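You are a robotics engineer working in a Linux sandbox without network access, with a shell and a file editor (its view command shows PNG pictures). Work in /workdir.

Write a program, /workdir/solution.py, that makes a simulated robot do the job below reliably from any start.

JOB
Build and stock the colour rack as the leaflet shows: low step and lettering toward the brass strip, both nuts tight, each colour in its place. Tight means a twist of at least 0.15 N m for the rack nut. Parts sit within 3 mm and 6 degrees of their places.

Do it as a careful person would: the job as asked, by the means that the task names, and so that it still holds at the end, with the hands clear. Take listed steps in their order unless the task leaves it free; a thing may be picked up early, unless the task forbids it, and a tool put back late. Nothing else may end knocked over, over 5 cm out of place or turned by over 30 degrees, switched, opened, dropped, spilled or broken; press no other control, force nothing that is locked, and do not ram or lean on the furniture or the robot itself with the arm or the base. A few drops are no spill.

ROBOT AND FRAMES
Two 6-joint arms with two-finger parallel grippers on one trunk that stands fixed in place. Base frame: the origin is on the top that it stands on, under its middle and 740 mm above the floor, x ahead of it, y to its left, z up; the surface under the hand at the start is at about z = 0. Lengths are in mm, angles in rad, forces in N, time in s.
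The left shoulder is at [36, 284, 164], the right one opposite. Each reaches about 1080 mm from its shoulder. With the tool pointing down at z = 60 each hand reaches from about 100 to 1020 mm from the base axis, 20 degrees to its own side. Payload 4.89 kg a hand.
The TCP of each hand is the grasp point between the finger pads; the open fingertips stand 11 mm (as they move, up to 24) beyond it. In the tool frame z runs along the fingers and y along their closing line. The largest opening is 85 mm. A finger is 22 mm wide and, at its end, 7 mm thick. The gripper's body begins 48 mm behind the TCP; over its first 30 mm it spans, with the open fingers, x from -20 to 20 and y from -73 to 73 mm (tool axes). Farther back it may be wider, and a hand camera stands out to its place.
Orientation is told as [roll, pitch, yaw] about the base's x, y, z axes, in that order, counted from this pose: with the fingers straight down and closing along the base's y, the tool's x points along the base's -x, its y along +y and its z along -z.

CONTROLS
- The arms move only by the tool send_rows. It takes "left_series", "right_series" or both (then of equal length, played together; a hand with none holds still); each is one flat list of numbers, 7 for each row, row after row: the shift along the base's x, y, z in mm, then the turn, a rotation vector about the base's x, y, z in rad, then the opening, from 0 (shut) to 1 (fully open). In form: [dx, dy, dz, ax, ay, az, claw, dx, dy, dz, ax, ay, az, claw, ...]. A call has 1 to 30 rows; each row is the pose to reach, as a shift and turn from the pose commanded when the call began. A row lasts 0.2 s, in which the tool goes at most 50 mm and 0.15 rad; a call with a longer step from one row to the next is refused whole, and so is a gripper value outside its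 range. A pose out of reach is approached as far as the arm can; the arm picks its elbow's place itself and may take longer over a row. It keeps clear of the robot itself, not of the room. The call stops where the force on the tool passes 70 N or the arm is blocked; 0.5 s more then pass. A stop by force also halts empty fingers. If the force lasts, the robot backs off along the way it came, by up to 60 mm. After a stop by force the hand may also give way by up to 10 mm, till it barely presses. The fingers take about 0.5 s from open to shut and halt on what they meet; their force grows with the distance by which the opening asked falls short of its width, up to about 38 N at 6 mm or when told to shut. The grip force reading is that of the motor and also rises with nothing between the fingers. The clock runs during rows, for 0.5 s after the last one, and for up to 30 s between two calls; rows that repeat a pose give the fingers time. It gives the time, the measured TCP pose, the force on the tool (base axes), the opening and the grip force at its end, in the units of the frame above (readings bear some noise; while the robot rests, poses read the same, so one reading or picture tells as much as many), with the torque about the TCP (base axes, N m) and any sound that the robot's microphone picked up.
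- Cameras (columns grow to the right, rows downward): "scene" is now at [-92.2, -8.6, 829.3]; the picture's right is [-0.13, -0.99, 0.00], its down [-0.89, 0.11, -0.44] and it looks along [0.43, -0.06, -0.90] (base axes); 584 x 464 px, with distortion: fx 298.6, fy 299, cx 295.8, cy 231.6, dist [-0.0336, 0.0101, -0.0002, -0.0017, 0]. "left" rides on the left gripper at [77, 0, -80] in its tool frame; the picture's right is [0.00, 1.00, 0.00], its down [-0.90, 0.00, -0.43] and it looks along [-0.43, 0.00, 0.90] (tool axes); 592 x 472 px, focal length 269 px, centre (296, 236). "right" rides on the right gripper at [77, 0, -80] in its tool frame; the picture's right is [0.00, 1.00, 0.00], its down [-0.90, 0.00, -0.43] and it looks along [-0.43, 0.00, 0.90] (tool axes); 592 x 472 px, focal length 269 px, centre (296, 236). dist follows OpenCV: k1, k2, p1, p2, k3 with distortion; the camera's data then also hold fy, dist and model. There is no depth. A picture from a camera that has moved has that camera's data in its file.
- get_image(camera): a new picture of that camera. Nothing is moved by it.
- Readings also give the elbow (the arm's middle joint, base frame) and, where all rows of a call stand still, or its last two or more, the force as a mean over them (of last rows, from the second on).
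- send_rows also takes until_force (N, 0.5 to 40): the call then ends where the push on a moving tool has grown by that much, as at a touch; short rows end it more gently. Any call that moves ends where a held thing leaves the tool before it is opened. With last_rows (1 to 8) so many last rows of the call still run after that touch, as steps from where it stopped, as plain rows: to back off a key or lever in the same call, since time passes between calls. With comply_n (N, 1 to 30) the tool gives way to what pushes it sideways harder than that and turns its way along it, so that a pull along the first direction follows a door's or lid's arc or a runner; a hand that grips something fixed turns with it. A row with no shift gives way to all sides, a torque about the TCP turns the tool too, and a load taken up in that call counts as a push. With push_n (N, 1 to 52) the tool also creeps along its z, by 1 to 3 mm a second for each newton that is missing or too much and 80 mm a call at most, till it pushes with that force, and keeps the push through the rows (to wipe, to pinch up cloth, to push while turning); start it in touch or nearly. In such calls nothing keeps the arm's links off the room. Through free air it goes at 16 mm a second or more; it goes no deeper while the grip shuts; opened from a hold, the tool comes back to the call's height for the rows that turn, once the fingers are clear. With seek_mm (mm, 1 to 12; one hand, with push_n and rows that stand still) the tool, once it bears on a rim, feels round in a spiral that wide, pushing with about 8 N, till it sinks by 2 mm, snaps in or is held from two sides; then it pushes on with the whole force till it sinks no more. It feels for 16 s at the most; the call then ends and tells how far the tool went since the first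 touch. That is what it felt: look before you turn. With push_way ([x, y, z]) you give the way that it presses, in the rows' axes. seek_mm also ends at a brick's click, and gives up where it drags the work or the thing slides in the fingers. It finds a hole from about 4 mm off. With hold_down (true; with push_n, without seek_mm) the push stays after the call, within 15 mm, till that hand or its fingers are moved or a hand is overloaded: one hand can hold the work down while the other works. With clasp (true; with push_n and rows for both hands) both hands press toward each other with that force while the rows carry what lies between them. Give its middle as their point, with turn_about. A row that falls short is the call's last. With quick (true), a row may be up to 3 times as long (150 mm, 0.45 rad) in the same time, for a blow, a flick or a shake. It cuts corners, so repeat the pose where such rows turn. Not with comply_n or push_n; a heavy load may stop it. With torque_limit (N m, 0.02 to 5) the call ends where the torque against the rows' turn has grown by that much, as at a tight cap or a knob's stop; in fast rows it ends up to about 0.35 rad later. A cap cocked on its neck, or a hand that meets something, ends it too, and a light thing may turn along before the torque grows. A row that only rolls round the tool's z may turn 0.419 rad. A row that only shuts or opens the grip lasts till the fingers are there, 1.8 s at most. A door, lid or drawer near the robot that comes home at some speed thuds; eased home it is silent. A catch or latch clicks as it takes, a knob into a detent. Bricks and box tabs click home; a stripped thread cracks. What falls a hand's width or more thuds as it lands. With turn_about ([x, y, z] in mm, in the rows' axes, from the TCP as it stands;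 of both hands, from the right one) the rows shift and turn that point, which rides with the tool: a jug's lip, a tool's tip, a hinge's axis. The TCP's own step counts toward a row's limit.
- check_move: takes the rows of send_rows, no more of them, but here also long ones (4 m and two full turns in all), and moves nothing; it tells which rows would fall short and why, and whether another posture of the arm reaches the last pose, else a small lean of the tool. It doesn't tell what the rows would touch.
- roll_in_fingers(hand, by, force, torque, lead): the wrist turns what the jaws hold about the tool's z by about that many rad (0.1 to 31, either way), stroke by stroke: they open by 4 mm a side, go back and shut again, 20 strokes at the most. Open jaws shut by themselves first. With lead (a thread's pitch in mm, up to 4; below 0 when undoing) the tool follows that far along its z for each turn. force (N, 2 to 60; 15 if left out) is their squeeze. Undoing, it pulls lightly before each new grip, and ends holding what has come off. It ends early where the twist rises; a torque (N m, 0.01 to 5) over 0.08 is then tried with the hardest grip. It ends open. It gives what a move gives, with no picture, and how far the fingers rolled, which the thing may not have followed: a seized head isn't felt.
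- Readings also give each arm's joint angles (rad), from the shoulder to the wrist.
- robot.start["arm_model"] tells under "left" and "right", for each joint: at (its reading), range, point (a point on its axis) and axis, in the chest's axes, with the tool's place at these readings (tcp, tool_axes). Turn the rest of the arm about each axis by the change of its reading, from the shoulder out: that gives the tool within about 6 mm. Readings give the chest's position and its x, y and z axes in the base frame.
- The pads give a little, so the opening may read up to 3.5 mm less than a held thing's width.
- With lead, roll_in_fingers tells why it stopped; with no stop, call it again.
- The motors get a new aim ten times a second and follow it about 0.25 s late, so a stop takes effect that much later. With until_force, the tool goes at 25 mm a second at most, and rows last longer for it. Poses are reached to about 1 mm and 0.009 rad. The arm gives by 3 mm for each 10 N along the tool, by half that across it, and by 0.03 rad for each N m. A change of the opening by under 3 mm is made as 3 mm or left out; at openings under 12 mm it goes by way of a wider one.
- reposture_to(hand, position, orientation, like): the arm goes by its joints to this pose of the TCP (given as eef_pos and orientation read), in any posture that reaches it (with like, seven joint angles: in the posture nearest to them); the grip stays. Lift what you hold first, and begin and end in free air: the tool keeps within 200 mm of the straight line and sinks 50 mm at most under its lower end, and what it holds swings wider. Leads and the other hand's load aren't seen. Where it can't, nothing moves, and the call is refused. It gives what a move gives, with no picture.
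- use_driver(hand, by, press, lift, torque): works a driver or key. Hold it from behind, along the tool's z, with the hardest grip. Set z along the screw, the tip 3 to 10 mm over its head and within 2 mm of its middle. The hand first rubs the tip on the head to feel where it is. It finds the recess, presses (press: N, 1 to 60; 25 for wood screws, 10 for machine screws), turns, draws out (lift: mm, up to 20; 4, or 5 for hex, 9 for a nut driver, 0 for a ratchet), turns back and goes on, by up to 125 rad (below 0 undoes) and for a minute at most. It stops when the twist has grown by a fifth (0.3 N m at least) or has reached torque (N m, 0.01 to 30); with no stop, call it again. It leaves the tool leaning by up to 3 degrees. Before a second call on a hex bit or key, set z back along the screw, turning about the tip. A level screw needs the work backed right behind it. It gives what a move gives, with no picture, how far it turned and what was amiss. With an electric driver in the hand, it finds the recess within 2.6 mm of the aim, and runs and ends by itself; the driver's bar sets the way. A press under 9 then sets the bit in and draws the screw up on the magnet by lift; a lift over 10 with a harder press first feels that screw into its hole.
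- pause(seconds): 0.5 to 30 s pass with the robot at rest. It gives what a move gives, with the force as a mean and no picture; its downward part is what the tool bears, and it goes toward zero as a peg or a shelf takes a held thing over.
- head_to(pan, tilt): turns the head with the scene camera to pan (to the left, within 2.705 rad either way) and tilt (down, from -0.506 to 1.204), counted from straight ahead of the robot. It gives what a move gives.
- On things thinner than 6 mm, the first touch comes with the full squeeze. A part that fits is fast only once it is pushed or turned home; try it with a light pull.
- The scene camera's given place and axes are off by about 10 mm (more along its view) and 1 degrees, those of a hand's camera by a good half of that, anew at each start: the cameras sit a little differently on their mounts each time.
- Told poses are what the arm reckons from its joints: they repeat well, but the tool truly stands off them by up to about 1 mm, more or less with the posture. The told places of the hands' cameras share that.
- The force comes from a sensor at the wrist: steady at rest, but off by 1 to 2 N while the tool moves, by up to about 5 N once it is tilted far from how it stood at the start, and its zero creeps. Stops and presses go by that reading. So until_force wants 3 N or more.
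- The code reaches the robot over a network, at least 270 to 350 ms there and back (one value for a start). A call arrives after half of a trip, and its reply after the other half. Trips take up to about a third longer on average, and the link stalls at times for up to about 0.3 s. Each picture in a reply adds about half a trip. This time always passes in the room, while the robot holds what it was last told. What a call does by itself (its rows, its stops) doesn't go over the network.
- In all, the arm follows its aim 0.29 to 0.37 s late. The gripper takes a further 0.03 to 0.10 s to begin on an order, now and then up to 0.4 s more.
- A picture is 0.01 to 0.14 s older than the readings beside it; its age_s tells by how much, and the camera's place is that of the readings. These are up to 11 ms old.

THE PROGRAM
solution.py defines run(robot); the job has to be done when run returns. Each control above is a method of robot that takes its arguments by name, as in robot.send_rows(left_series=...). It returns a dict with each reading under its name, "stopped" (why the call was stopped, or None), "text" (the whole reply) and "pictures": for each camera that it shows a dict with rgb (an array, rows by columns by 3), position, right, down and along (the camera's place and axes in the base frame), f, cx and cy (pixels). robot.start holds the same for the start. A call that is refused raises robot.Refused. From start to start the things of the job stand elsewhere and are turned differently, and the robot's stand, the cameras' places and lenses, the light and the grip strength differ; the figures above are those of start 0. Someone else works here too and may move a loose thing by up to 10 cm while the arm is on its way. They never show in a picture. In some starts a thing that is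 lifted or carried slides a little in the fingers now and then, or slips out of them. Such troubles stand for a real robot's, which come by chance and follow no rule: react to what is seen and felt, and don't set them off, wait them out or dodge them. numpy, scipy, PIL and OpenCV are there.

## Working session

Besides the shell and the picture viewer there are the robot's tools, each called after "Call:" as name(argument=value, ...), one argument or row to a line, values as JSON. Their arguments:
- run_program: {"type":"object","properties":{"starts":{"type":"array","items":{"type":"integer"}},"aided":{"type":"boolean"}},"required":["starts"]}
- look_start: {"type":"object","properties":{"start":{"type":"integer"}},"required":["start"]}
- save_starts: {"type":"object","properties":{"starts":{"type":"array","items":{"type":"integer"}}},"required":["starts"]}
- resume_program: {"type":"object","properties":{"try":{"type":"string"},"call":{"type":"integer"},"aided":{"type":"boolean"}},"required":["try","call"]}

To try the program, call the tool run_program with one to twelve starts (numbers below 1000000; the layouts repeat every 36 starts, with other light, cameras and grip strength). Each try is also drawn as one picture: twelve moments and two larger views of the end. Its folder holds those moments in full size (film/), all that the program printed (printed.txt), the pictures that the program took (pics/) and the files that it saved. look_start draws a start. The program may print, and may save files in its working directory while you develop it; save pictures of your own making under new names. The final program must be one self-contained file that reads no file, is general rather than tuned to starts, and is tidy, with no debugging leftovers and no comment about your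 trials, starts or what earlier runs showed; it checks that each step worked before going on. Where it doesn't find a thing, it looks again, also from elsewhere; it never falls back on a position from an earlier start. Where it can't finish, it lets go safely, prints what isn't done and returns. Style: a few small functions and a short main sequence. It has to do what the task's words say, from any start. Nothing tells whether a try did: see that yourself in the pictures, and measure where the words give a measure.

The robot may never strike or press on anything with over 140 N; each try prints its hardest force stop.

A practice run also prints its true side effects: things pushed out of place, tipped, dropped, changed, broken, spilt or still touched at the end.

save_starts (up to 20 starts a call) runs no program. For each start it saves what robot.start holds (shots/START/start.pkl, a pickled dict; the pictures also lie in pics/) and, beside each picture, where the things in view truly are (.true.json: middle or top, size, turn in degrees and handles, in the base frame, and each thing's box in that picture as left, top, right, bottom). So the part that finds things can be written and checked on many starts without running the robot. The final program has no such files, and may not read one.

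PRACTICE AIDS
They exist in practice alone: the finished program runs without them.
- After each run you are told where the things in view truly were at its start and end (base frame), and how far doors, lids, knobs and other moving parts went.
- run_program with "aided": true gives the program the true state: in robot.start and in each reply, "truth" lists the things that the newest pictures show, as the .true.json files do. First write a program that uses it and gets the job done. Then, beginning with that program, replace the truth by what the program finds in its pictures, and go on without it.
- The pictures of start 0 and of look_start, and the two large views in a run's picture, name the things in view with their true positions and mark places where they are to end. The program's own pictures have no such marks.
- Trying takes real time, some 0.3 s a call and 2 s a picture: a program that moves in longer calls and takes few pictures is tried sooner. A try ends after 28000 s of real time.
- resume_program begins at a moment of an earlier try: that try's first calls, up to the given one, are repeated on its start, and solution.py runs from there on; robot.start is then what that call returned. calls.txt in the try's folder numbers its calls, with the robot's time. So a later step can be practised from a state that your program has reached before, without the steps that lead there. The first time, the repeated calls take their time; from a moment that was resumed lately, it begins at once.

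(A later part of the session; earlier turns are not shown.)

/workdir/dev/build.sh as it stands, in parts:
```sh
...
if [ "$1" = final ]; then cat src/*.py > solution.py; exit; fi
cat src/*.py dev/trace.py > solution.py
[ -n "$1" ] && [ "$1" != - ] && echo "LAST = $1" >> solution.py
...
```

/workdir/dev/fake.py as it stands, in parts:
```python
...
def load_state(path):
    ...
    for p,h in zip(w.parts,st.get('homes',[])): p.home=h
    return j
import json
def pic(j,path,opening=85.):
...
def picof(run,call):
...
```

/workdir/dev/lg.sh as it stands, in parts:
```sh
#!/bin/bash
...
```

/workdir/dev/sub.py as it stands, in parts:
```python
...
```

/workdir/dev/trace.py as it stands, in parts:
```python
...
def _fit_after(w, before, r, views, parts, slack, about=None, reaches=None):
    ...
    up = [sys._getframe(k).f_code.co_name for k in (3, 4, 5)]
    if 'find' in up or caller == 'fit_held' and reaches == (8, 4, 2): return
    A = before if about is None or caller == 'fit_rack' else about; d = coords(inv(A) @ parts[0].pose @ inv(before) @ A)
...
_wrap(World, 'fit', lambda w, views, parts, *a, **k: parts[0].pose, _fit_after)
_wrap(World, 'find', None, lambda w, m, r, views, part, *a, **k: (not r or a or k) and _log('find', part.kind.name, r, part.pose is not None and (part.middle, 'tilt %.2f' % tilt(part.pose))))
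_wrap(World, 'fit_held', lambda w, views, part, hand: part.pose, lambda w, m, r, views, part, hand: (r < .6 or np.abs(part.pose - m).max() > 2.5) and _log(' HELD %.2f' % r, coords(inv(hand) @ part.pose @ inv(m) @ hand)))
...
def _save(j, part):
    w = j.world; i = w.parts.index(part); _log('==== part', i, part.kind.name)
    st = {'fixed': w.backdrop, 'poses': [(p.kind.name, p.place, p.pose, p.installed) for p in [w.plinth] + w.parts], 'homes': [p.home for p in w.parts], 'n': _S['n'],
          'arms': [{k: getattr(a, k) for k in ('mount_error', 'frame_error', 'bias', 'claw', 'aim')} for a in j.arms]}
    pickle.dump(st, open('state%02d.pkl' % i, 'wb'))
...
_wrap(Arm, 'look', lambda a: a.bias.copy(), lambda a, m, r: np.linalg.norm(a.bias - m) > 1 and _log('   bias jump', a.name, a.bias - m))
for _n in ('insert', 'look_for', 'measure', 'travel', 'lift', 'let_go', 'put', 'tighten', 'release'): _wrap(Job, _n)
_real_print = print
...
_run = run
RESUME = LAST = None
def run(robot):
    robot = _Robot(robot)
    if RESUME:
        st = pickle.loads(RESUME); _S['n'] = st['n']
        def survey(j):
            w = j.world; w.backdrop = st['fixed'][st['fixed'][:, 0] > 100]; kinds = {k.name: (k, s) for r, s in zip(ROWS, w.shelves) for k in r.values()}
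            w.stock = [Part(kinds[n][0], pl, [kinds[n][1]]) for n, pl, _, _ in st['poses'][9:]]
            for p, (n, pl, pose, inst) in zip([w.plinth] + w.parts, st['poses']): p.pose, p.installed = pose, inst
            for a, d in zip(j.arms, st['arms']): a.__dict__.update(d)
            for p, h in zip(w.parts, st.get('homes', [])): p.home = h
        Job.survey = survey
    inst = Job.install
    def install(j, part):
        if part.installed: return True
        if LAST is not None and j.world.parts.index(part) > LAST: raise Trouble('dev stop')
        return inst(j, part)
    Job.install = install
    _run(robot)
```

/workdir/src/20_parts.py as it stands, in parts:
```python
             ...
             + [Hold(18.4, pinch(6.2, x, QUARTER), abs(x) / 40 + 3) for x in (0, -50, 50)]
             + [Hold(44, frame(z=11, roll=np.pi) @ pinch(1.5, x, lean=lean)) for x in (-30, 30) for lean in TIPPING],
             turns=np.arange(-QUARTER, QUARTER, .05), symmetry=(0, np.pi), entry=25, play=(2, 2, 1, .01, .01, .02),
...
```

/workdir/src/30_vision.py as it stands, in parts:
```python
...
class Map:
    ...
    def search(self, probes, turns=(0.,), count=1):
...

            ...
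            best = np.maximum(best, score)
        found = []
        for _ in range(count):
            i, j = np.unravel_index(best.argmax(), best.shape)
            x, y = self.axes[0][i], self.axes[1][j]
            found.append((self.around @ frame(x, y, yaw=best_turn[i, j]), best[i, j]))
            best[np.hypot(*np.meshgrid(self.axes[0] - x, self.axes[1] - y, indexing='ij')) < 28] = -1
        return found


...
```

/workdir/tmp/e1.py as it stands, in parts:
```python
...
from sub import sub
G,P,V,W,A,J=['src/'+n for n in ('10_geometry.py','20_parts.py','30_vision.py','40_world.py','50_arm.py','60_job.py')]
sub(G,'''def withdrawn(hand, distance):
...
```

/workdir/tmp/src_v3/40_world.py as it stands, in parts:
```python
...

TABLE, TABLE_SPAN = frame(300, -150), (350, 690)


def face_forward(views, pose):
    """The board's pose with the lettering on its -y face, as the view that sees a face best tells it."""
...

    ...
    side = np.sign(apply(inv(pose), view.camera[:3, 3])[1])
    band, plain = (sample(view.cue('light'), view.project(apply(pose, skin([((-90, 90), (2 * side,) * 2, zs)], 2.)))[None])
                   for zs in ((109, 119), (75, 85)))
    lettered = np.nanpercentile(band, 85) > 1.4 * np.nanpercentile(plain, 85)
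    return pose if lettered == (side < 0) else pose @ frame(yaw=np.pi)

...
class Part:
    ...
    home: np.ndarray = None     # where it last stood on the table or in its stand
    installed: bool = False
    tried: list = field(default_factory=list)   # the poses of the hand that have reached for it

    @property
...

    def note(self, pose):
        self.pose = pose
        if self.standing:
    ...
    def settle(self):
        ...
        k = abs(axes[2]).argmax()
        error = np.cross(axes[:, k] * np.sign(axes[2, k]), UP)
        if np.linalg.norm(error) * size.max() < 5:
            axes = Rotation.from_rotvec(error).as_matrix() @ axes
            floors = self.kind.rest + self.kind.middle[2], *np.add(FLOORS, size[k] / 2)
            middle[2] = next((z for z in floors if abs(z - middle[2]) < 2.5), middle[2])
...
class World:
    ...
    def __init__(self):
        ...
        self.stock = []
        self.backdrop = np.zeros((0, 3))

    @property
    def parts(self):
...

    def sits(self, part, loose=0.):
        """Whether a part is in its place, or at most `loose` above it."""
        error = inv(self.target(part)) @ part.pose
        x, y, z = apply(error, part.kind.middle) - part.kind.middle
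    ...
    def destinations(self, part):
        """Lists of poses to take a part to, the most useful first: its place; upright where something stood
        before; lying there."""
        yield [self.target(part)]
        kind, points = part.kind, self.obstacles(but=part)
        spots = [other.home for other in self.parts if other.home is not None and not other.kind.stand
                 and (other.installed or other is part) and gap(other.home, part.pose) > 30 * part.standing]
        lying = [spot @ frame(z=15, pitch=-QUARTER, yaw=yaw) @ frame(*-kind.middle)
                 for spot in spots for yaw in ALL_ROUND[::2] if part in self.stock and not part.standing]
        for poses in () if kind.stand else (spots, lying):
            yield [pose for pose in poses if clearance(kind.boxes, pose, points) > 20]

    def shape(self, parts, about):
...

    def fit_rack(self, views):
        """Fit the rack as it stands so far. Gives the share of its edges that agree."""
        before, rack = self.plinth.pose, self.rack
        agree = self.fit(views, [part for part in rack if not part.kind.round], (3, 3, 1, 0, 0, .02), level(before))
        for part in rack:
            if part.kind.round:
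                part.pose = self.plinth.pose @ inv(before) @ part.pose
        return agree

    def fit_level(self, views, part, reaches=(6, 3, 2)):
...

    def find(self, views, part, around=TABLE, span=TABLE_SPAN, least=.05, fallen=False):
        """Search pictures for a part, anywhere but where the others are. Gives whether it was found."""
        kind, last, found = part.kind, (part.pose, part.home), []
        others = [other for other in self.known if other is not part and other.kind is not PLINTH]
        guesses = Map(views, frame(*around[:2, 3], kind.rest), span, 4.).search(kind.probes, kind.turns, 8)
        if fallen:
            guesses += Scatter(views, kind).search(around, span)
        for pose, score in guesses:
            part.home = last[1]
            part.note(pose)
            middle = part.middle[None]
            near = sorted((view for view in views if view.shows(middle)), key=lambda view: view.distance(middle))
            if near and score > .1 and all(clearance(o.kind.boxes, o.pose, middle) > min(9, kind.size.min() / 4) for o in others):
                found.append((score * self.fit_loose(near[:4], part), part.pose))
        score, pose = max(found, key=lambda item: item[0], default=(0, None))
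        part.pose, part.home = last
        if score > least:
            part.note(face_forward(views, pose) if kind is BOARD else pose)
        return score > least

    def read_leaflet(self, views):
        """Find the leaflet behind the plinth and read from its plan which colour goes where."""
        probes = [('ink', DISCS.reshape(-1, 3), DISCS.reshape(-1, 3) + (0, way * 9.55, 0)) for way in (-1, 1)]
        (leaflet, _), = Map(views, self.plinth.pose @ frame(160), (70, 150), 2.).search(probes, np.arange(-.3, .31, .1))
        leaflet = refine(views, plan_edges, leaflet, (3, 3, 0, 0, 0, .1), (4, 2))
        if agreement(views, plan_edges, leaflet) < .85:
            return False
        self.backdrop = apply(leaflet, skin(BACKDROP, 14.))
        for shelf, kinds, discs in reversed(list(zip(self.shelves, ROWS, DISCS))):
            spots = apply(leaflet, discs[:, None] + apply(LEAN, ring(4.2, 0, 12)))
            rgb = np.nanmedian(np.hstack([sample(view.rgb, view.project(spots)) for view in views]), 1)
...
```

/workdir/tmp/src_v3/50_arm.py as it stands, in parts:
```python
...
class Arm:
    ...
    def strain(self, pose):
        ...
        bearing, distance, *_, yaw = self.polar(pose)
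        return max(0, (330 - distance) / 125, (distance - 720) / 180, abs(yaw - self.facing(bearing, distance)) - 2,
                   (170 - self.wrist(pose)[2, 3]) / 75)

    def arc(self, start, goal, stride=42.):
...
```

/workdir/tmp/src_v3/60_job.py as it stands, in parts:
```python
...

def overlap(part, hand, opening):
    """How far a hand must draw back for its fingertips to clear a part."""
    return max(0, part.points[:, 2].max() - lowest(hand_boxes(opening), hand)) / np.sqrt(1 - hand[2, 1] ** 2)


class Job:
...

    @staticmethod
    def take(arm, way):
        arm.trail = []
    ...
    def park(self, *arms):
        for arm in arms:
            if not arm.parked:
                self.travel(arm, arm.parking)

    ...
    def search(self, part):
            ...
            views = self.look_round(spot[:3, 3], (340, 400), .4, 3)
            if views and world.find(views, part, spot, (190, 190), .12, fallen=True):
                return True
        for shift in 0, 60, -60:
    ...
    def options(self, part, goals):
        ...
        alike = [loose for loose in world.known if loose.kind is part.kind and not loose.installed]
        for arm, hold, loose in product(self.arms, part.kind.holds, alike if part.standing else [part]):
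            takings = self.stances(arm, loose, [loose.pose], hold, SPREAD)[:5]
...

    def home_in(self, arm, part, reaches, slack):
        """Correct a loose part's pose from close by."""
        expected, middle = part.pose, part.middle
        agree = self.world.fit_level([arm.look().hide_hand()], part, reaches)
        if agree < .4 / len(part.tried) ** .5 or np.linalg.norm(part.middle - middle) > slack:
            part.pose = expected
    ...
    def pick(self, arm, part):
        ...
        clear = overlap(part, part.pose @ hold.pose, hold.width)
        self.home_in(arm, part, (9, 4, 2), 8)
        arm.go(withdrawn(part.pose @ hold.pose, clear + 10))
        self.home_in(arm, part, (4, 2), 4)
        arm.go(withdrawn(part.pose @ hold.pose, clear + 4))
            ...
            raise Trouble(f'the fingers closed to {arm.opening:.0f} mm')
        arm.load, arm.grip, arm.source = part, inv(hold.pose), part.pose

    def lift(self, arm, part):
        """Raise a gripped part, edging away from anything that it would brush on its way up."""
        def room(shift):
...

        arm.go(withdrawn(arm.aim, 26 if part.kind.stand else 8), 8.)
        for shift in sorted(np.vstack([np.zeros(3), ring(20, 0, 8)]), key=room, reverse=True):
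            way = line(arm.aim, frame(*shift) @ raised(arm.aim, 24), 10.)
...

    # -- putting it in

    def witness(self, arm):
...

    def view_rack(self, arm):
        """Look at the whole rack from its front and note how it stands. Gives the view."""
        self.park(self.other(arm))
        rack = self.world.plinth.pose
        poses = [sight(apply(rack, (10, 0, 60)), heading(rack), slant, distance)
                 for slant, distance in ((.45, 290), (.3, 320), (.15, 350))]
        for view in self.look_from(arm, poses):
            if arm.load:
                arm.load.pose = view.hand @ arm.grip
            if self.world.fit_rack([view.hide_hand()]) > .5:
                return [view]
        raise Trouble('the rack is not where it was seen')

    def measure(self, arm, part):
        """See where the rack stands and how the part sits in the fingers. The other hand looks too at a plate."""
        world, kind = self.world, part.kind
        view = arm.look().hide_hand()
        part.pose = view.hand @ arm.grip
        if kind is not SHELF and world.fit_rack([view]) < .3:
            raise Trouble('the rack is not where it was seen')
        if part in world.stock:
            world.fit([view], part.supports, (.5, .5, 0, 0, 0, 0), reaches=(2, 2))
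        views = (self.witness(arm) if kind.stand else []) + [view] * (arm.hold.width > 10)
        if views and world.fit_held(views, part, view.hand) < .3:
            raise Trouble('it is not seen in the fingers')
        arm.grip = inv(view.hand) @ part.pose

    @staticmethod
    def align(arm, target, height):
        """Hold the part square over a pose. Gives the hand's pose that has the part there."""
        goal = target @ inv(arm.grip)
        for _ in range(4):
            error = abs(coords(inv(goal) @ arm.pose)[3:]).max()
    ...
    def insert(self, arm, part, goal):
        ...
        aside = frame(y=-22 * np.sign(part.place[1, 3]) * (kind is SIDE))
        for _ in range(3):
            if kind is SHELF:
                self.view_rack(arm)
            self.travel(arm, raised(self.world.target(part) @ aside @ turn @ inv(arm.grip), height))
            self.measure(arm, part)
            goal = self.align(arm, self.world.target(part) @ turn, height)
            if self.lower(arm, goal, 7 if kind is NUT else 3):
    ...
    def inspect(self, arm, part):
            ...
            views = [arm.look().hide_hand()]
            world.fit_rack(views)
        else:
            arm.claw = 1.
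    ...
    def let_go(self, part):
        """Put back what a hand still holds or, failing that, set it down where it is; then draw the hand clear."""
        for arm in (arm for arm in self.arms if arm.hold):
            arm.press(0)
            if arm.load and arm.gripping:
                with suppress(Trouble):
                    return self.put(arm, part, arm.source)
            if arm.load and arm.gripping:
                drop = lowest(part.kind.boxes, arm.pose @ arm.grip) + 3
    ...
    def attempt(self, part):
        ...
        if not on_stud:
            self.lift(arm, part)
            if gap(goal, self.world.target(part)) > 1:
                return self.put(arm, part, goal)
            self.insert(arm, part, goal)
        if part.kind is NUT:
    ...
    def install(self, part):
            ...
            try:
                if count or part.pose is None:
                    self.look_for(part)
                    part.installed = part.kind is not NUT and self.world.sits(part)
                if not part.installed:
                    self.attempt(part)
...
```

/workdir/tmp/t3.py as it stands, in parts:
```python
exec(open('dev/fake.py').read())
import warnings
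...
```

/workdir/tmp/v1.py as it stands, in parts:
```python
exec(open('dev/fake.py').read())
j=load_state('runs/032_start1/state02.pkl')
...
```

View /workdir/tmp/m.png

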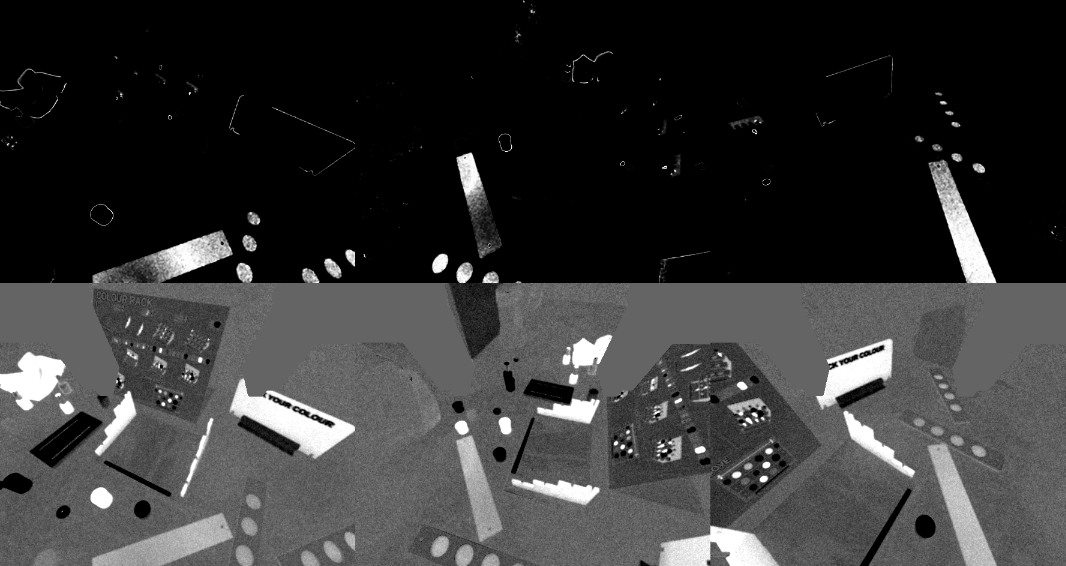

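```bash
cd /workdir && cat > tmp/e2.py <<'E'
import sys; sys.path.insert(0,'dev')
from sub import sub
G,P,V,W,A,J=['src/'+n for n in ('10_geometry.py','20_parts.py','30_vision.py','40_world.py','50_arm.py','60_job.py')]
sub(W,'''TABLE, TABLE_SPAN = frame(300, -150), (350, 690)
''','''TABLE, TABLE_SPAN = frame(300, -150), (350, 690)
HANGING = [frame(x, y, z, pitch=QUARTER, yaw=yaw) for x, y, z in product((270, 350), (-70, 0, 70), (270, 310))
           for yaw in np.add.outer((-QUARTER, QUARTER), (-.4, 0, .4)).flat]
''')
sub(W,'''    band, plain = (sample(view.cue('light'), view.project(apply(pose, skin([((-90, 90), (2 * side,) * 2, zs)], 2.)))[None])
                   for zs in ((109, 119), (75, 85)))
''','''    strips = (apply(pose, skin([((-90, 90), (2 * side, 2 * side), zs)], 2.)) for zs in ((109, 119), (75, 85)))
    band, plain = (sample(view.cue('light'), view.project(strip)[None]) for strip in strips)
''')
sub(W,'''    def note(self, pose):
''','''    def seen_in(self, views):
        """The four nearest of the views that have the part in their picture."""
        middle = self.middle[None]
        return sorted((view for view in views if view.shows(middle)), key=lambda view: view.distance(middle))[:4]

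    def meets(self, other):
        """Whether the core of the part lies in another."""
        return clearance(other.kind.boxes, other.pose, self.middle + .4 * (self.points - self.middle)) < .5

    def note(self, pose):
''')
sub(W,'''        error = np.cross(axes[:, k] * np.sign(axes[2, k]), UP)
        if np.linalg.norm(error) * size.max() < 5:
            axes = Rotation.from_rotvec(error).as_matrix() @ axes
''','''        if np.delete(abs(axes[2]) * size, k).sum() < min(6, size.max() / 6):
            axes = Rotation.from_rotvec(np.cross(axes[:, k] * np.sign(axes[2, k]), UP)).as_matrix() @ axes
''')
sub(W,'''        self.backdrop = np.zeros((0, 3))
''','''        self.backdrop = np.zeros((0, 3))
        self.spots = []     # places on the table from which parts have been taken
''')
sub(W,'''        """Lists of poses to take a part to, the most useful first: its place; upright where something stood
        before; lying there."""
        yield [self.target(part)]
        kind, points = part.kind, self.obstacles(but=part)
        spots = [other.home for other in self.parts if other.home is not None and not other.kind.stand
                 and (other.installed or other is part) and gap(other.home, part.pose) > 30 * part.standing]
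        lying = [spot @ frame(z=15, pitch=-QUARTER, yaw=yaw) @ frame(*-kind.middle)
                 for spot in spots for yaw in ALL_ROUND[::2] if part in self.stock and not part.standing]
        for poses in () if kind.stand else (spots, lying):
            yield [pose for pose in poses if clearance(kind.boxes, pose, points) > 20]
''','''        """Lists of poses to take a part to, the most useful first: its place; upright where something stood
        before; lying there; hanging in the air for the other hand."""
        yield [self.target(part)]
        kind, points = part.kind, self.obstacles(but=part)
        spots = [spot for spot in self.spots if not kind.stand and gap(spot, part.pose) > 30 * part.standing]
        lying = [spot @ frame(z=kind.size[0] / 2, pitch=-QUARTER, yaw=yaw) @ frame(*-kind.middle)
                 for spot in spots for yaw in ALL_ROUND[::2] if kind.round and not part.standing]
        for poses in spots, lying, HANGING * (kind is SHELF and tilt(part.pose) > 2):
            yield [pose for pose in poses if clearance(kind.boxes, pose, points) > 20]
''')
s=open(W).read(); a=s.index('    def find(self'); b=s.index('    def read_leaflet')
s=s[:a]+'''    def find(self, views, part, around=TABLE, span=TABLE_SPAN, least=.05, fallen=False):
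        """Search pictures for a part, anywhere but where the others are. Gives whether it was found."""
        kind, last, found = part.kind, (part.pose, part.home), []
        others = [other for other in self.known if other is not part and other.kind is not PLINTH]
        guesses = Map(views, frame(*around[:2, 3], kind.rest), span, 4.).search(kind.probes, kind.turns, 8)
        for probes, rolls in ((kind.probes, kind.rolls), (kind.underside, (np.pi,))) if fallen else ():
            guesses += Scatter(views, kind, probes, rolls).search(around, span) if probes else []
        for pose, score in guesses + [(self.target(part), .4)] * (fallen and self.ready(part)):
            part.home = last[1]
            part.note(pose)
            if score > .1 and (near := part.seen_in(views)) and not any(map(part.meets, others)):
                agree = self.fit_loose(near, part)
                if (part.standing or agree > .55) and not any(map(part.meets, others)):
                    found.append((score * agree, part.pose))
        score, pose = max(found, key=lambda item: item[0], default=(0, None))
        part.pose, part.home = last
        if score > least:
            part.note(face_forward(views, pose) if kind is BOARD else pose)
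        return score > least

    def review(self, views, parts):
        """Look again for those of some parts that the views should show and do not."""
        for part in parts:
            last, near = part.pose, [view for view in part.seen_in(views) if view.distance(part.middle) < 520]
            agree = self.fit_level(near, part, (3, 2)) if len(near) > 1 else 1
            part.pose = last
            if agree < .45 and self.find(views, part, frame(*part.middle), (140, 140), .12, fallen=True):
                part.installed = part.installed and self.sits(part)

'''+s[b:]
open(W,'w').write(s)
sub(W,'''    def sits(self, part, loose=0.):
        """Whether a part is in its place, or at most `loose` above it."""
''','''    def sits(self, part, loose=0.):
        """Whether a part is in its place, or at most `loose` above it."""
''')
sub(W,"[(self.target(part), .4)] * (fallen and self.ready(part)):","[(self.target(part), .4)] * fallen:")

sub(J,'''def overlap(part, hand, opening):
    """How far a hand must draw back for its fingertips to clear a part."""
    return max(0, part.points[:, 2].max() - lowest(hand_boxes(opening), hand)) / np.sqrt(1 - hand[2, 1] ** 2)
''','''def overlap(part, hand, opening):
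    """How far a hand must draw back for its fingertips to clear a part."""
    x, _, z = apply(inv(hand), part.points).T
    return max(0, z[abs(x) < 17].max(initial=-25) + tip_depth(opening))
''')
sub(J,'''        for arm in arms:
            if not arm.parked:
''','''        for arm in arms:
            if not arm.parked and not arm.load:
''')
sub(J,'''            if views and world.find(views, part, spot, (190, 190), .12, fallen=True):
''','''            world.review(views, [other for other in world.known if other.kind is not PLINTH and other is not part])
            if views and world.find(views, part, spot, (190, 190), .12, fallen=True):
''')
sub(J,'''        found = []
        for pose in (pose @ frame(yaw=turn) for pose, turn in product(poses, part.kind.symmetry)):
            hand = pose @ hold.pose
            if tilt(hand) > .97 or abs(hand[2, 1]) > .5 or arm.strain(hand) > 1:
                continue
            room = self.room(arm, [withdrawn(hand, 1.2), withdrawn(hand, 25)], hold.width + spread, part)
''','''        found, other = [], self.other(arm)
        for pose in (pose @ frame(yaw=turn) for pose, turn in product(poses, part.kind.symmetry)):
            hand = pose @ hold.pose
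            taken = other.load and np.linalg.norm(apply(inv(pose), apply(hand, (0, 0, 0)))) < 0
            if tilt(hand) > .97 or abs(hand[2, 1]) > .5 or arm.strain(hand) > 1 or taken:
                continue
            room = self.room(arm, [withdrawn(hand, back) for back in (1.2, 25, 70)], hold.width + spread, part)
''')
sub(J,"taken = other.load and np.linalg.norm(apply(inv(pose), apply(hand, (0, 0, 0)))) < 0","taken = other.load and np.linalg.norm(hand[:3, 3] - other.aim[:3, 3]) < 50")
sub(J,"for arm, hold, loose in product(self.arms, part.kind.holds, alike if part.standing else [part]):","""free = [arm for arm in self.arms if not arm.load]
        for arm, hold, loose in product(free, part.kind.holds, alike if part.standing else [part]):""")
sub(J,'''        expected, middle = part.pose, part.middle
        agree = self.world.fit_level([arm.look().hide_hand()], part, reaches)
''','''        expected, middle, views = part.pose, part.middle, [arm.look().hide_hand()]
        if self.other(arm).load:
            agree = self.world.fit(views, [part], (5, 5, 5, .02, .06, .02), reaches=reaches)
        else:
            agree = self.world.fit_level(views, part, reaches)
''')
sub(J,"def home_in(self, arm, part, reaches, slack):","def home_in(self, arm, part, reaches, slack=8.):")
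sub(J,"self.home_in(arm, part, (9, 4, 2), 8)","self.home_in(arm, part, (9, 4, 2))")
sub(J,"self.home_in(arm, part, (4, 2), 4)","self.home_in(arm, part, (4, 2))")
sub(J,'''        arm.load, arm.grip, arm.source = part, inv(hold.pose), part.pose
''','''        arm.load, arm.grip, arm.source = part, inv(hold.pose), part.pose
        if not part.kind.stand and part.points[:, 2].min() < 2:
            self.world.spots.append(frame(*part.middle[:2], yaw=heading(part.pose)))
''')
sub(J,'''        arm.go(withdrawn(arm.aim, 26 if part.kind.stand else 8), 8.)
''','''        upward = unit(UP - arm.aim[2, 1] * arm.aim[:3, 1])
        arm.go(frame(*upward * (26 if part.kind.stand else 8)) @ arm.aim, 8.)
''')
sub(J,'''    # -- putting it in
''','''    def hand_over(self, giver, part, pose):
        """Hold a part up for the other hand to take by its other face. Gives that arm and where the part can go."""
        self.travel(giver, pose @ inv(giver.grip))
        part.pose = giver.pose @ giver.grip
        taker, goal = self.plan(part)
        self.pick(taker, part)
        taker.source = self.world.spots[-1]
        self.release(giver, part)
        self.park(giver)
        return taker, goal

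    # -- putting it in
''')
s=open(J).read(); a=s.index('    def view_rack'); b=s.index('    @staticmethod\n    def align')
s=s[:a]+'''    def view_rack(self, arm):
        """Look at the whole rack from its front and note how it stands. Gives the view, if the hand got to one."""
        self.park(self.other(arm))
        rack, views = self.world.plinth.pose, []
        poses = [sight(apply(rack, (10, 0, 60)), heading(rack), slant, distance)
                 for slant, distance in ((.45, 290), (.3, 320), (.15, 350))]
        for view in self.look_from(arm, poses):
            if arm.load:
                arm.load.pose = view.hand @ arm.grip
            views = [view.hide_hand()]
            if self.world.fit_rack(views) > .5 or self.world.find_rack(view) > .5:
                return views
        if views or not arm.load:
            raise Trouble('the rack is not where it was seen')

    def measure(self, arm, part):
        """See where the rack stands and how the part sits in the fingers; the other hand looks too at a plate.
        Gives whether the rack was where it was expected."""
        world, kind = self.world, part.kind
        view = arm.look().hide_hand()
        part.pose = view.hand @ arm.grip
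        if kind is not SHELF and world.fit_rack([view]) < .3:
            return False
        if part in world.stock:
            world.fit([view], part.supports, (.5, .5, 0, 0, 0, 0), reaches=(2, 2))
        views = (self.witness(arm) if kind.stand else []) + [view] * (arm.hold.width > 10)
        if views and world.fit_held(views, part, view.hand) < .3:
            raise Trouble('it is not seen in the fingers')
        arm.grip = inv(view.hand) @ part.pose
        return True

'''+s[b:]
open(J,'w').write(s)
sub(J,'''        for _ in range(3):
            if kind is SHELF:
                self.view_rack(arm)
            self.travel(arm, raised(self.world.target(part) @ aside @ turn @ inv(arm.grip), height))
            self.measure(arm, part)
''','''        for count in range(3):
            if count or kind is SHELF:
                self.view_rack(arm)
            self.travel(arm, raised(self.world.target(part) @ aside @ turn @ inv(arm.grip), height))
            if not self.measure(arm, part):
                continue
''')
sub(J,'''            self.lift(arm, part)
            if gap(goal''','''            self.lift(arm, part)
            if any(np.allclose(goal[:3, 3], pose[:3, 3]) for pose in HANGING):
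                arm, goal = self.hand_over(arm, part, goal)
            if gap(goal''')
sub(J,'''        for arm in (arm for arm in self.arms if arm.hold):
            arm.press(0)
            if arm.load and arm.gripping:
                with suppress(Trouble):
                    return self.put(arm, part, arm.source)
''','''        for arm in sorted((arm for arm in self.arms if arm.hold), key=lambda arm: bool(arm.load)):
            arm.press(0)
            if arm.load and arm.gripping:
                with suppress(Trouble):
                    self.park(self.other(arm))
                    self.put(arm, part, arm.source)
''')
sub(W,'''    def fit_rack(self, views):
        """Fit the rack as it stands so far. Gives the share of its edges that agree."""
        before, rack = self.plinth.pose, self.rack
        agree = self.fit(views, [part for part in rack if not part.kind.round], (3, 3, 1, 0, 0, .02), level(before))
        for part in rack:
            if part.kind.round:
                part.pose = self.plinth.pose @ inv(before) @ part.pose
        return agree
''','''    def fit_rack(self, views, least, guess=None):
        """Fit the rack as it stands so far, if that share of its edges then agrees. Gives whether it did."""
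        before = self.plinth.pose
        shape = self.shape([part for part in self.rack if not part.kind.round], before)
        fitted = refine(views, shape, before if guess is None else guess, (3, 3, 1, 0, 0, .02))
        if agreement(views, shape, fitted) < least:
            return False
        for part in self.rack:
            part.pose = fitted @ inv(before) @ part.pose
        return True

    def find_rack(self, views):
        """Fit the rack where it was, or else search round there. Gives whether it was found."""
        if self.fit_rack(views, .5):
            return True
        guesses = Map(views, self.plinth.pose, (130, 130)).search(PLINTH.probes, PLINTH.turns, 3)
        return any(self.fit_rack(views, .6, guess) for guess, _ in guesses)
''')
sub(J,"if self.world.fit_rack(views) > .5 or self.world.find_rack(view) > .5:","if self.world.find_rack(views):")
sub(J,"if kind is not SHELF and world.fit_rack([view]) < .3:","if kind is not SHELF and not world.fit_rack([view], .3):")
sub(J,"            world.fit_rack(views)\n","            world.fit_rack(views, .3)\n")
E
python3 tmp/e2.py && grep -n "plinth.pose = \|level(" src/*.py | head -20
```

```text
src/10_geometry.py:69:def level(pose, z=0.):
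src/40_world.py:202:    def fit_level(self, views, part, reaches=(6, 3, 2)):
src/40_world.py:215:        return self.fit_level(views, part, (2,))
src/40_world.py:252:            agree = self.fit_level(near, part, (3, 2)) if len(near) > 1 else 1
src/60_job.py:113:                return level(pose)
src/60_job.py:127:                    arm.shift_frame(level(plinth.pose) @ inv(level(seen)))
src/60_job.py:128:                plinth.pose = arm.frame_error @ seen
src/60_job.py:241:            agree = self.world.fit_level(views, part, reaches)
src/60_job.py:303:            rack = level(self.world.plinth.pose)
src/60_job.py:433:                built.pose = world.plinth.pose @ level(inv(world.plinth.pose) @ built.pose, built.place[2, 3])
```

```bash
cd /workdir && cat > tmp/e3.py <<'E'
import sys; sys.path.insert(0,'dev')
from sub import sub
G,P,V,W,A,J=['src/'+n for n in ('10_geometry.py','20_parts.py','30_vision.py','40_world.py','50_arm.py','60_job.py')]
sub(W,"others = [other for other in self.known if other is not part and other.kind is not PLINTH]","others = [other for other in self.known if other not in (part, self.plinth, *part.supports)]")
sub(W,'''    installed: bool = False
''','''    installed: bool = False
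    knocked: bool = False       # whether it has moved by itself and needs a closer look
''')
sub(W,'''    def review(self, views, parts):
        """Look again for those of some parts that the views should show and do not."""
        for part in parts:
            last, near = part.pose, [view for view in part.seen_in(views) if view.distance(part.middle) < 520]
            agree = self.fit_level(near, part, (3, 2)) if len(near) > 1 else 1
            part.pose = last
            if agree < .45 and self.find(views, part, frame(*part.middle), (140, 140), .12, fallen=True):
                part.installed = part.installed and self.sits(part)
''','''    def review(self, views, but=None):
        """Look again for the loose parts and the stock that the views should show and do not."""
        for part in (part for part in self.known if part is not but and (part in self.stock or not part.installed)):
            last, near = part.pose, [view for view in part.seen_in(views) if view.distance(part.middle) < 520]
            agree = self.fit_level(near, part, (3, 2)) if len(near) > 1 else 1
            part.pose = last
            if agree < .45 and self.find(views, part, frame(*part.middle), (140, 140), .12, fallen=True):
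                part.installed = part.installed and self.sits(part)
                part.knocked = not part.installed
''')
sub(J,"world.review(views, [other for other in world.known if other.kind is not PLINTH and other is not part])","world.review(views, but=part)")
sub(J,'''                if count or part.pose is None:
                    self.look_for(part)
                    part.installed = part.kind is not NUT and self.world.sits(part)
''','''                if count or part.pose is None or part.knocked:
                    self.look_for(part)
                    part.installed, part.knocked = part.kind is not NUT and self.world.sits(part), False
''')
sub(J,'''        return False


def run(robot):
    job = Job(robot)
    try:
        job.survey()
        for part in job.world.parts:
            if not job.install(part) and part not in job.world.stock:
                break
        job.park(*job.arms)
    except Trouble as trouble:
        print(f'Stopped: {trouble}.')
''','''        return False

    def build(self):
        """Install what is missing, in the leaflet's order, and look the result over. Gives whether all is in."""
        world = self.world
        for part in world.parts:
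            if not part.installed and not self.install(part) and part not in world.stock:
                raise Trouble(f'the rack cannot be built without the {part.kind.name}')
        world.review(self.look_round(apply(world.plinth.pose, (0, 0, 80)), (300, 360), .35, 3))
        return all(part.installed for part in world.parts)


def run(robot):
    job = Job(robot)
    try:
        job.survey()
        if not job.build():
            job.build()
    except Trouble as trouble:
        print(f'Stopped: {trouble}.')
    with suppress(Trouble):
        job.park(*job.arms)
''')
sub(A,'''        return max(0, (330 - distance) / 125, (distance - 720) / 180, abs(yaw - self.facing(bearing, distance)) - 2,
                   (170 - self.wrist(pose)[2, 3]) / 75)
''','''        _, y, z = self.wrist(pose)[:3, 3]
        return max(0, (330 - distance) / 125, (distance - 720) / 180, abs(yaw - self.facing(bearing, distance)) - 2,
                   (170 - z) / 75, -self.side * y / 600)
''')
T='dev/trace.py'
sub(T,"_wrap(World, 'find', None,","""def _rack_after(w, before, r, views, least, guess=None):
    shape = w.shape([p for p in w.rack if not p.kind.round], w.plinth.pose); d = coords(inv(before) @ w.plinth.pose)
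    _log('   fit rack', r, views[0].arm.name, 'agree %.2f' % agreement(views, shape, w.plinth.pose), d[:3], (d[3:] * 1000).round())
    cv2.imwrite('f%04d_rack.jpg' % _S['n'], _draw(views[0], shape, w.plinth.pose), [1, 88])
_wrap(World, 'fit_rack', lambda w, *a: w.plinth.pose, _rack_after)
_wrap(World, 'find', None,""")
sub(T,"if 'find' in up or caller","if 'review' in up and 'find' not in up and r < .6: _log('   review', parts[0].kind.name, '%.2f' % r)\n    if 'find' in up or 'review' in up or caller")
sub(T,"'put', 'tighten', 'release')","'put', 'tighten', 'release', 'hand_over')")
sub(T,"'n': _S['n'],\n","'n': _S['n'], 'spots': w.spots,\n")
sub(T,"            for p, h in zip(w.parts, st.get('homes', [])): p.home = h\n","            for p, h in zip(w.parts, st.get('homes', [])): p.home = h\n            w.spots = st.get('spots', [level(p.home) for p in w.parts if p.installed and not p.kind.stand])\n")
sub(T,"RESUME = LAST = None\n",'''RESUME = LAST = None
DROPS = {}   # part index -> share of the way at which the fingers open
_take = Job.take
def _dropping(arm, way):
    j = _S['job']; i = j.world.parts.index(arm.load) if arm.load else None
    if i not in DROPS: return _take(arm, way)
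    cut = min(int(DROPS.pop(i) * len(way)) + 1, len(way)); way = way + way[-1:] * 3
    if cut > 24: arm.send(way[:cut - 24]); way = way[cut - 24:]; cut = 24
    rows = arm.series(way[:cut + 2]); key = arm.name + '_series'
    for k in (cut - 1, cut, cut + 1): rows[key][7 * k + 6] = (arm.hold.width + 14) / 85
    arm.reply = j.robot.send_rows(**rows); arm.aim = arm.pose; arm.claw = (arm.hold.width + 14) / 85
    _log('DROP', arm.load.kind.name, (way[cut - 1] @ arm.grip)[:3, 3]); raise Trouble('dropped on purpose')
Job.take = staticmethod(_dropping)
_wrap(Job, '__init__', lambda j, robot: _S.update(job=j))
def _looked(j, m, r, part):
    T = [t for k, t in _S.get('truth', {}).items() if part.kind.name.split()[0] in k[0] and part.kind.name.split()[-1] in k[0]]
    T = min(T, key=lambda t: np.linalg.norm(part.middle - t[1]), default=None)
    _log(' LOOKED', part.kind.name, part.middle, 'tilt %.0f' % np.degrees(tilt(part.pose)), 'truth', T)
_wrap(Job, 'look_for', None, _looked)
''')
sub('dev/fake.py',"    return j\n","    w.spots=st.get('spots',[level(p.home) for p in w.parts if p.installed and not p.kind.stand and p.home is not None])\n    return j\n")
E
python3 tmp/e3.py; cat >> dev/build.sh <<'E'
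[ -n "$DROPS" ] && echo "DROPS.update({$DROPS})" >> solution.py
exit 0
E
cat > tmp/t4.py <<'E'
exec(open('dev/fake.py').read())
j=load_state('runs/032_start1/state02.pkl'); w=j.world
V=[pic(j,picof('runs/032_start1',c)).hide_hand() for c in (165,168,171)]
p=w.shelves[0]; q=min(w.shelves,key=lambda s:np.hypot(*(s.pose[:2,3]-(367,-367)))); p.swap(q); w.spots=[level(p.pose)]; p.pose=frame(330,-280,240)
old={o:o.middle for o in w.known}
t=time.time(); w.review(V,p); print('review',time.time()-t,[(o.kind.name,(o.middle-old[o]).round(1)) for o in w.known if o.knocked])
t=time.time(); print(w.find(V,p,frame(330,-280,20),(190,190),.12,True),coords(p.pose),time.time()-t)
for goals in w.destinations(p):
    t=time.time(); O=sorted(j.options(p,goals),key=lambda o:o[0]); print(len(goals),len(O),'%.1fs'%(time.time()-t))
    for c,arm,loose,hold,start,goal in O[:5]: print('  %.2f'%c,arm.name,coords(start@hold.pose),coords(goal@hold.pose),coords(goal)[:3])
c,arm,loose,hold,start,goal=O[0]
arm.load=p; arm.aim=goal@hold.pose; p.pose=goal
for goals in w.destinations(p):
    t=time.time(); O=sorted(j.options(p,goals),key=lambda o:o[0]); print(len(goals),len(O),'%.1fs'%(time.time()-t))
    for c,arm,loose,hold,start,goal in O[:5]: print('  %.2f'%c,arm.name,coords(start@hold.pose),coords(goal@hold.pose),coords(hold.pose))
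E
python3 tmp/t4.py; python3 tmp/t3.py
```

```text
review 1.8613479137420654 [('teal pot', array([-2.9, 31.1, -1.4]))]
True [ 234.412 -310.702   11.       3.142    0.      -0.83 ] 4.816058397293091
1 0 0.2s
1 0 0.1s
0 0 0.1s
72 20 5.3s
  13.91 right [ 263.394 -342.42    23.744   -0.       0.921   -0.831] [265.037  58.262 312.965  -0.     -0.65    1.171] [270.  70. 270.]
  13.91 right [ 263.394 -342.42    23.744   -0.       0.921   -0.831] [265.037  58.262 352.965  -0.     -0.65    1.171] [270.  70. 310.]
  14.10 right [ 222.921 -298.126   23.744   -0.       0.921   -0.831] [265.037  58.262 252.965  -0.     -0.65    1.171] [270.  70. 270.]
  14.10 right [ 222.921 -298.126   23.744   -0.       0.921   -0.831] [265.037  58.262 292.965  -0.     -0.65    1.171] [270.  70. 310.]
  14.13 left [ 207.527 -281.278   25.899   -0.      -0.65    -0.83 ] [275.802 -56.277 309.856   0.      0.921   1.171] [270. -70. 270.]
1 6 0.2s
  17.40 left [280.202  94.131 279.856  -0.      0.921   1.171] [ 346.589 -178.028   64.345    0.      -0.65    -1.559] [-9.856  0.    26.199  0.    -0.65   0.   ]
  18.03 left [280.202  94.131 279.856  -0.      0.921   1.171] [ 346.825 -197.739   64.345    0.      -0.65     1.583] [-9.856  0.    26.199  0.    -0.65   0.   ]
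  18.48 left [280.202  94.131 239.856  -0.      0.921   1.171] [ 347.067 -218.026   64.345    0.      -0.65    -1.559] [30.144  0.    26.199  0.    -0.65   0.   ]
  18.79 left [279.363  92.146 242.965   0.     -0.65   -1.971] [ 347.03  -214.917   62.191    0.       0.921    1.583] [-27.035   0.     24.044   0.      0.921   0.   ]
  19.00 left [279.363  92.146 242.965   0.     -0.65   -1.971] [ 346.383 -160.851   62.191    0.       0.921   -1.559] [-27.035   0.     24.044   0.      0.921   0.   ]
1 0 0.1s
0 0 0.1s
0 0 0.1s
027 red bottle     True 2.4s err [ 0.   0.5 -0.8] tilt 95/93 z 13.2 | 0.90 [-0. -0.  1.] 90
runs/027_start4/drop09.pkl no truth
runs/027_start4/drop10.pkl no truth
runs/027_start4/drop11.pkl no truth
027 black jar      True 2.4s err [0.1 0.4 0. ] tilt 90/90 z 15.0 | 0.88 [-0.2  0.6  0. ] 90
027 beige jar      True 2.0s err [-0.8  0.1  0.3] tilt 103/76 z 62.3 | 0.89 [-1.1 -0.3  0.3] 101
027 yellow jar     True 2.0s err [-0.  -0.5  0. ] tilt 90/90 z 64.0 | 0.96 [-0.7 -0.3  0. ] 90
028 side           True 3.5s err [0.4 0.5 0. ] tilt 90/90 z 21.0 | 0.84 [0.7 0.5 0. ] 90
028 side           True 4.0s err [0.6 0.4 0. ] tilt 87/90 z 21.0 | 0.98 [0.1 0.4 0. ] 90
029 shelf          True 6.1s err [ 0.1  0.2 -0.5] tilt 180/180 z 5.5 | 0.99 [ 0.2  0.3 -0.5] 180
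runs/030_start4/drop05.pkl no truth
runs/030_start4/drop06.pkl no truth
030 back board     False 3.4s err [  4.   -2.6 124.5] tilt 1/24 z 183.5 <sys>:0: UserWarning: Gimbal lock detected. Setting third angle to zero since it is not possible to uniquely determine all angles.
```

```bash
cd /workdir && sed -n 157,168p runs/032_start1/calls.txt | cut -c1-120; python3 - <<'E'
import sys; sys.path.insert(0,'dev')
from sub import sub
sub('src/20_parts.py',"for x in (-30, 30) for lean in TIPPING]","for x in (-40, 40) for lean in TIPPING]")
sub('dev/trace.py',"for a, d in zip(j.arms, st['arms']): a.__dict__.update(d)\n","for a, d in zip(j.arms, st['arms']): a.__dict__.update(d); a.aim = d.get('aim', a.pose)\n            for i in st.get('knocked', []): w.parts[i].knocked = True\n")
E
cat > dev/mkstate.py <<'E'
# dev/mkstate.py STATE CALL PARTINDEX x y z OUT [take-from x y]: state in which that part has just fallen near x y
exec(open('/workdir/dev/off.py').read())
st=pickle.load(open(sys.argv[1],'rb')); st['n']=int(sys.argv[2]); i=int(sys.argv[3]); P=[list(p) for p in st['poses']]
if len(sys.argv)>8:
    k=min((k for k in range(len(P)) if P[k][0]==P[i+1][0] and not P[k][3]),key=lambda k:np.hypot(*(P[k][2][:2,3]-np.array(sys.argv[8:10],float))))
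    P[i+1][2],P[k][2]=P[k][2],P[i+1][2]; H=st['homes']; H[i],H[k-1]=H[k-1],H[i]
st['spots']=st.get('spots',[level(h) for h,p in zip(st['homes'][2:],P[3:]) if p[3] and p[0]!='back board'])+[level(P[i+1][2])]*(P[i+1][0] not in('side','back board'))
P[i+1][2]=frame(*map(float,sys.argv[4:7])); st['poses']=P; st['knocked']=[i]
for a in st['arms']: a.pop('aim')
pickle.dump(st,open(sys.argv[7],'wb'))
E
python3 dev/mkstate.py runs/032_start1/state02.pkl 162 2 330 -280 240 tmp/s_flip.pkl 367 -367 && dev/build.sh 2 tmp/s_flip.pkl
```

```text
157 338.6 s send_rows
158 339.1 s check_move
159 342.0 s send_rows
160 343.5 s send_rows
161 345.5 s send_rows
162 347.1 s send_rows
163 347.5 s check_move
164 349.9 s send_rows
165 350.2 s get_image
166 350.9 s check_move
167 354.7 s send_rows
168 355.0 s get_imageresume at call 162
```

Call:
resume_program(
  try="032_start1",
  call=162,
  aided=true,
)

```text
start 1: the program ran to its end; ended at 1008 s after 462 calls; force stops 0; side effects: none; picture: runs/033_start1/film.png
truly, at the start (base frame, mm): marble plinth middle [402.0, -186.0, 9.0], turned -90.0 degrees; stepped side middle [337.0, 75.0, 62.0], turned -93.0 degrees; stepped side middle [334.0, 23.0, 62.0], turned -93.0 degrees; rack shelf middle [368.0, -366.0, 6.0], turned 0.0 degrees; rack shelf middle [311.0, -442.0, 6.0], turned 0.0 degrees; rack shelf middle [379.0, -603.0, 6.0], turned -48.0 degrees; back board middle [596.0, -447.0, 69.0], turned -106.0 degrees; gold glitter pot middle [71.0, -116.0, 13.0], turned -180.0 degrees; pink glitter pot middle [148.0, -205.0, 13.0], turned -10.0 degrees; silver glitter pot middle [131.0, -136.0, 13.0], turned 127.0 degrees; teal glitter pot middle [271.0, -268.0, 13.0], turned 100.0 degrees; black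 powder jar middle [287.0, 215.0, 21.0], turned -153.0 degrees; beige powder jar middle [484.0, 53.0, 21.0], turned -5.0 degrees; purple powder jar middle [250.0, -153.0, 21.0], turned 171.0 degrees; yellow powder jar middle [193.0, 34.0, 21.0], turned 6.0 degrees; red lacquer bottle middle [411.0, 142.0, 34.0], turned -108.0 degrees
truly, at the end (base frame, mm): marble plinth middle [402.0, -186.0, 9.0], turned -90.0 degrees; stepped side middle [406.0, -300.0, 64.0], turned -90.0 degrees; stepped side middle [403.0, -73.0, 64.0], turned -90.0 degrees; rack shelf middle [263.0, -426.0, 17.0], turned -78.0 degrees; rack shelf middle [312.0, -443.0, 6.0], turned 0.0 degrees; rack shelf middle [379.0, -603.0, 6.0], turned -48.0 degrees; back board middle [596.0, -447.0, 69.0], turned -106.0 degrees; gold glitter pot middle [71.0, -116.0, 13.0], turned -180.0 degrees; pink glitter pot middle [128.0, -188.0, 13.0], turned -50.0 degrees; silver glitter pot middle [131.0, -136.0, 13.0], turned 127.0 degrees; teal glitter pot middle [269.0, -240.0, 13.0], turned 123.0 degrees; black powder jar middle [287.0, 215.0, 21.0], turned -153.0 degrees; beige powder jar middle [484.0, 53.0, 21.0], turned -5.0 degrees; purple powder jar middle [250.0, -153.0, 21.0], turned 171.0 degrees; yellow powder jar middle [193.0, 34.0, 21.0], turned 6.0 degrees; red lacquer bottle middle [411.0, 142.0, 34.0], turned -108.0 degrees
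The shelf: the right hand did not arrive: stopped in row 6 (right hand): the held thing left the tool; the commanded pose is now the measured one.
The shelf: the right hand did not arrive: stopped in row 6 (right hand): the held thing left the tool; the commanded pose is now the measured one.
The shelf: it is not where it was seen.
The shelf: the right hand has no free way.
The shelf: the right hand has no free way.
The shelf: the right hand has no free way.
The shelf: the right hand has no free way.
The shelf: the right hand has no free way.
Stopped: the rack cannot be built without the shelf.
Not in the rack: shelf, shelf, shelf, nut, nut, back board, red bottle, orange bottle, green bottle, blue bottle, black jar, beige jar, purple jar, yellow jar, gold pot, pink pot, silver pot, teal pot
```

```bash
cd /workdir && W=200 dev/lg.sh runs/033_start1 160 420 | head -70
```

```text
[162 0s] ==== part 2 shelf
[171 362s] review pink pot 0.04
[171 362s] find pink pot True (array([ 125.46, -189.07, 13. ]), 'tilt 0.00')
[171 362s] review teal pot 0.00
[171 362s] find teal pot True (array([ 267.76, -240.39, 13. ]), 'tilt 0.00')
[171 362s] find shelf True (array([ 233.92, -310.51, 5.5 ]), 'tilt 3.14')
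[196 434s] fit shelf left agree 0.92 [ 0.12 -0.54 -0.44] [ 6. 0. -2.]
[196 434s] fit fit_level shelf left agree 0.89 [ 0.05 -0.19 0. ] [0. 0. 1.]
[199 444s] LOOKED shelf [ 234.45 -310.43 5.5 ] tilt 180 truth None
[202 459s] plan right hand [ 270.33 -349.4 23.74 0. 0.92 -0.83] w 44 goal [265.04 58.26 322.97 -0. -0.65 1.17]
[203 459s] fit fit_level shelf right agree 0.90 [0.09 0.68 0. ] [ 0. 0. -2.]
[205 461s] fit fit_level shelf right agree 0.90 [ 0.51 -0.39 0. ] [ 0. 0. -0.]
[208 466s] fit fit_level shelf right agree 0.94 [-0.74 0.54 -0. ] [0. 0. 1.]
[209 468s] picked, opening 44.0 F [1.1, -0.8, 1.4]
[213 475s] send_rows {} z 259.2 F [0.6, -0.2, 1.2] open 35.2 the held thing left the tool {'the right upper arm leant on something, up to 13 N': ''} 
[213 475s] !! travel the right hand did not arrive: the held thing left the tool
[254 545s] review silver pot 0.44
[254 545s] find silver pot True (array([ 113.19, -129.47, 13. ]), 'tilt 0.00')
[254 545s] find shelf True (array([ 254.92, -342.5 , 13.23]), 'tilt 3.08')
[269 567s] fit shelf right agree 0.93 [0.36 0.5 0.93] [-20. 1. 0.]
[269 567s] fit fit_level shelf right agree 0.92 [-0.01 0.02 0. ] [ 0. 0. -0.]
[272 578s] LOOKED shelf [ 255.14 -341.99 12.26] tilt 177 truth (269, [256.0, -341.0, 12.0], -60.0, 177)
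[275 591s] plan right hand [ 281.62 -386.78 33.01 -0.04 0.87 -1.08] w 44 goal [265.04 58.26 322.97 -0. -0.65 1.17]
[276 591s] fit fit_level shelf right agree 0.93 [ 0.17 -0.03 0. ] [ 0. 0. -2.]
[278 594s] fit fit_level shelf right agree 0.80 [ 0.27 -0.37 -0. ] [0. 0. 1.]
[281 598s] fit fit_level shelf right agree 0.94 [-0.73 1.02 -0. ] [ 0. 0. -1.]
[282 600s] picked, opening 44.0 F [0.9, -0.2, 1.6]
[286 608s] send_rows {} z 283.5 F [0.6, 0.4, 1.5] open 35.2 the held thing left the tool {'the right upper arm leant on something, up to 14 N': ''} 
[286 608s] !! travel the right hand did not arrive: the held thing left the tool
[299 634s] review pink pot 0.55
[299 634s] find shelf True (array([ 262.3 , -425.27, 16.68]), 'tilt 3.14')
[315 661s] fit shelf right agree 0.88 [-0.41 -0.09 0.07] [11. 1. -1.]
[315 661s] fit fit_level shelf right agree 0.86 [ 0.06 -0.01 0. ] [ 0. 0. -0.]
[318 671s] LOOKED shelf [ 262.35 -424.86 16.61] tilt 180 truth (315, [263.0, -424.0, 17.0], -78.0, 180)
[323 699s] plan left hand [ 251.86 -376.12 37.01 0. -0.65 -1.36] w 44 goal [275.8 -56.28 319.86 0. 0.92 1.17]
[324 699s] fit fit_level shelf left agree 0.84 [-0.1 -0.11 0. ] [ 0. 0. -2.]
[326 702s] fit fit_level shelf left agree 0.84 [0.16 0.77 0. ] [0. 0. 3.]
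[329 706s] fit fit_level shelf left agree 0.67 [ 0.31 -0.46 0. ] [0. 0. 1.]
[330 708s] picked, opening 44.0 F [-0.4, -0.9, 0.6]
[363 751s] plan right hand [260.78 -92.58 243.28 -0.01 -0.65 1.17] w 44 goal [ 346.38 -160.85 62.19 0. 0.92 -1.56]
[364 751s] bias jump right [ 0.01 0.54 -0.99]
[364 751s] fit home_in shelf right agree 0.41 [-1.65 1.15 -5.05] [ 1. 9. -14.]
[366 753s] fit home_in shelf right agree 0.31 [-0.55 -0.65 4.42] [ 2. -25. -22.]
[369 758s] fit home_in shelf right agree 0.19 [ 2.47 -1.22 8.57] [ 0. -27. -12.]
[369 758s] !! pick it is not where it was seen
[381 791s] lower: True calls 2 [ 0.42 -0.46 -0.03] F [-0.8, 0.1, 3.6]
[396 834s] review pink pot 0.49
[396 834s] review teal pot 0.54
[396 834s] find shelf True (array([ 262.65, -426.24, 17.23]), 'tilt 3.14')
[412 862s] fit shelf right agree 0.91 [ 0.19 -0.12 0.47] [ 5. -1. 2.]
[412 862s] fit fit_level shelf right agree 0.92 [-0.01 0.02 0. ] [0. 0. 0.]
[415 872s] LOOKED shelf [ 262.81 -426.38 16.77] tilt 180 truth (412, [263.0, -426.0, 17.0], -78.0, 180)
[418 887s] plan right hand [ 257.23 -399.93 35.01 0. 0.92 -1.36] w 44 goal [265.04 58.26 242.97 -0. -0.65 1.17]
[419 887s] fit fit_level shelf right agree 0.85 [ 0.14 -0.55 0. ] [ 0. 0. -0.]
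```

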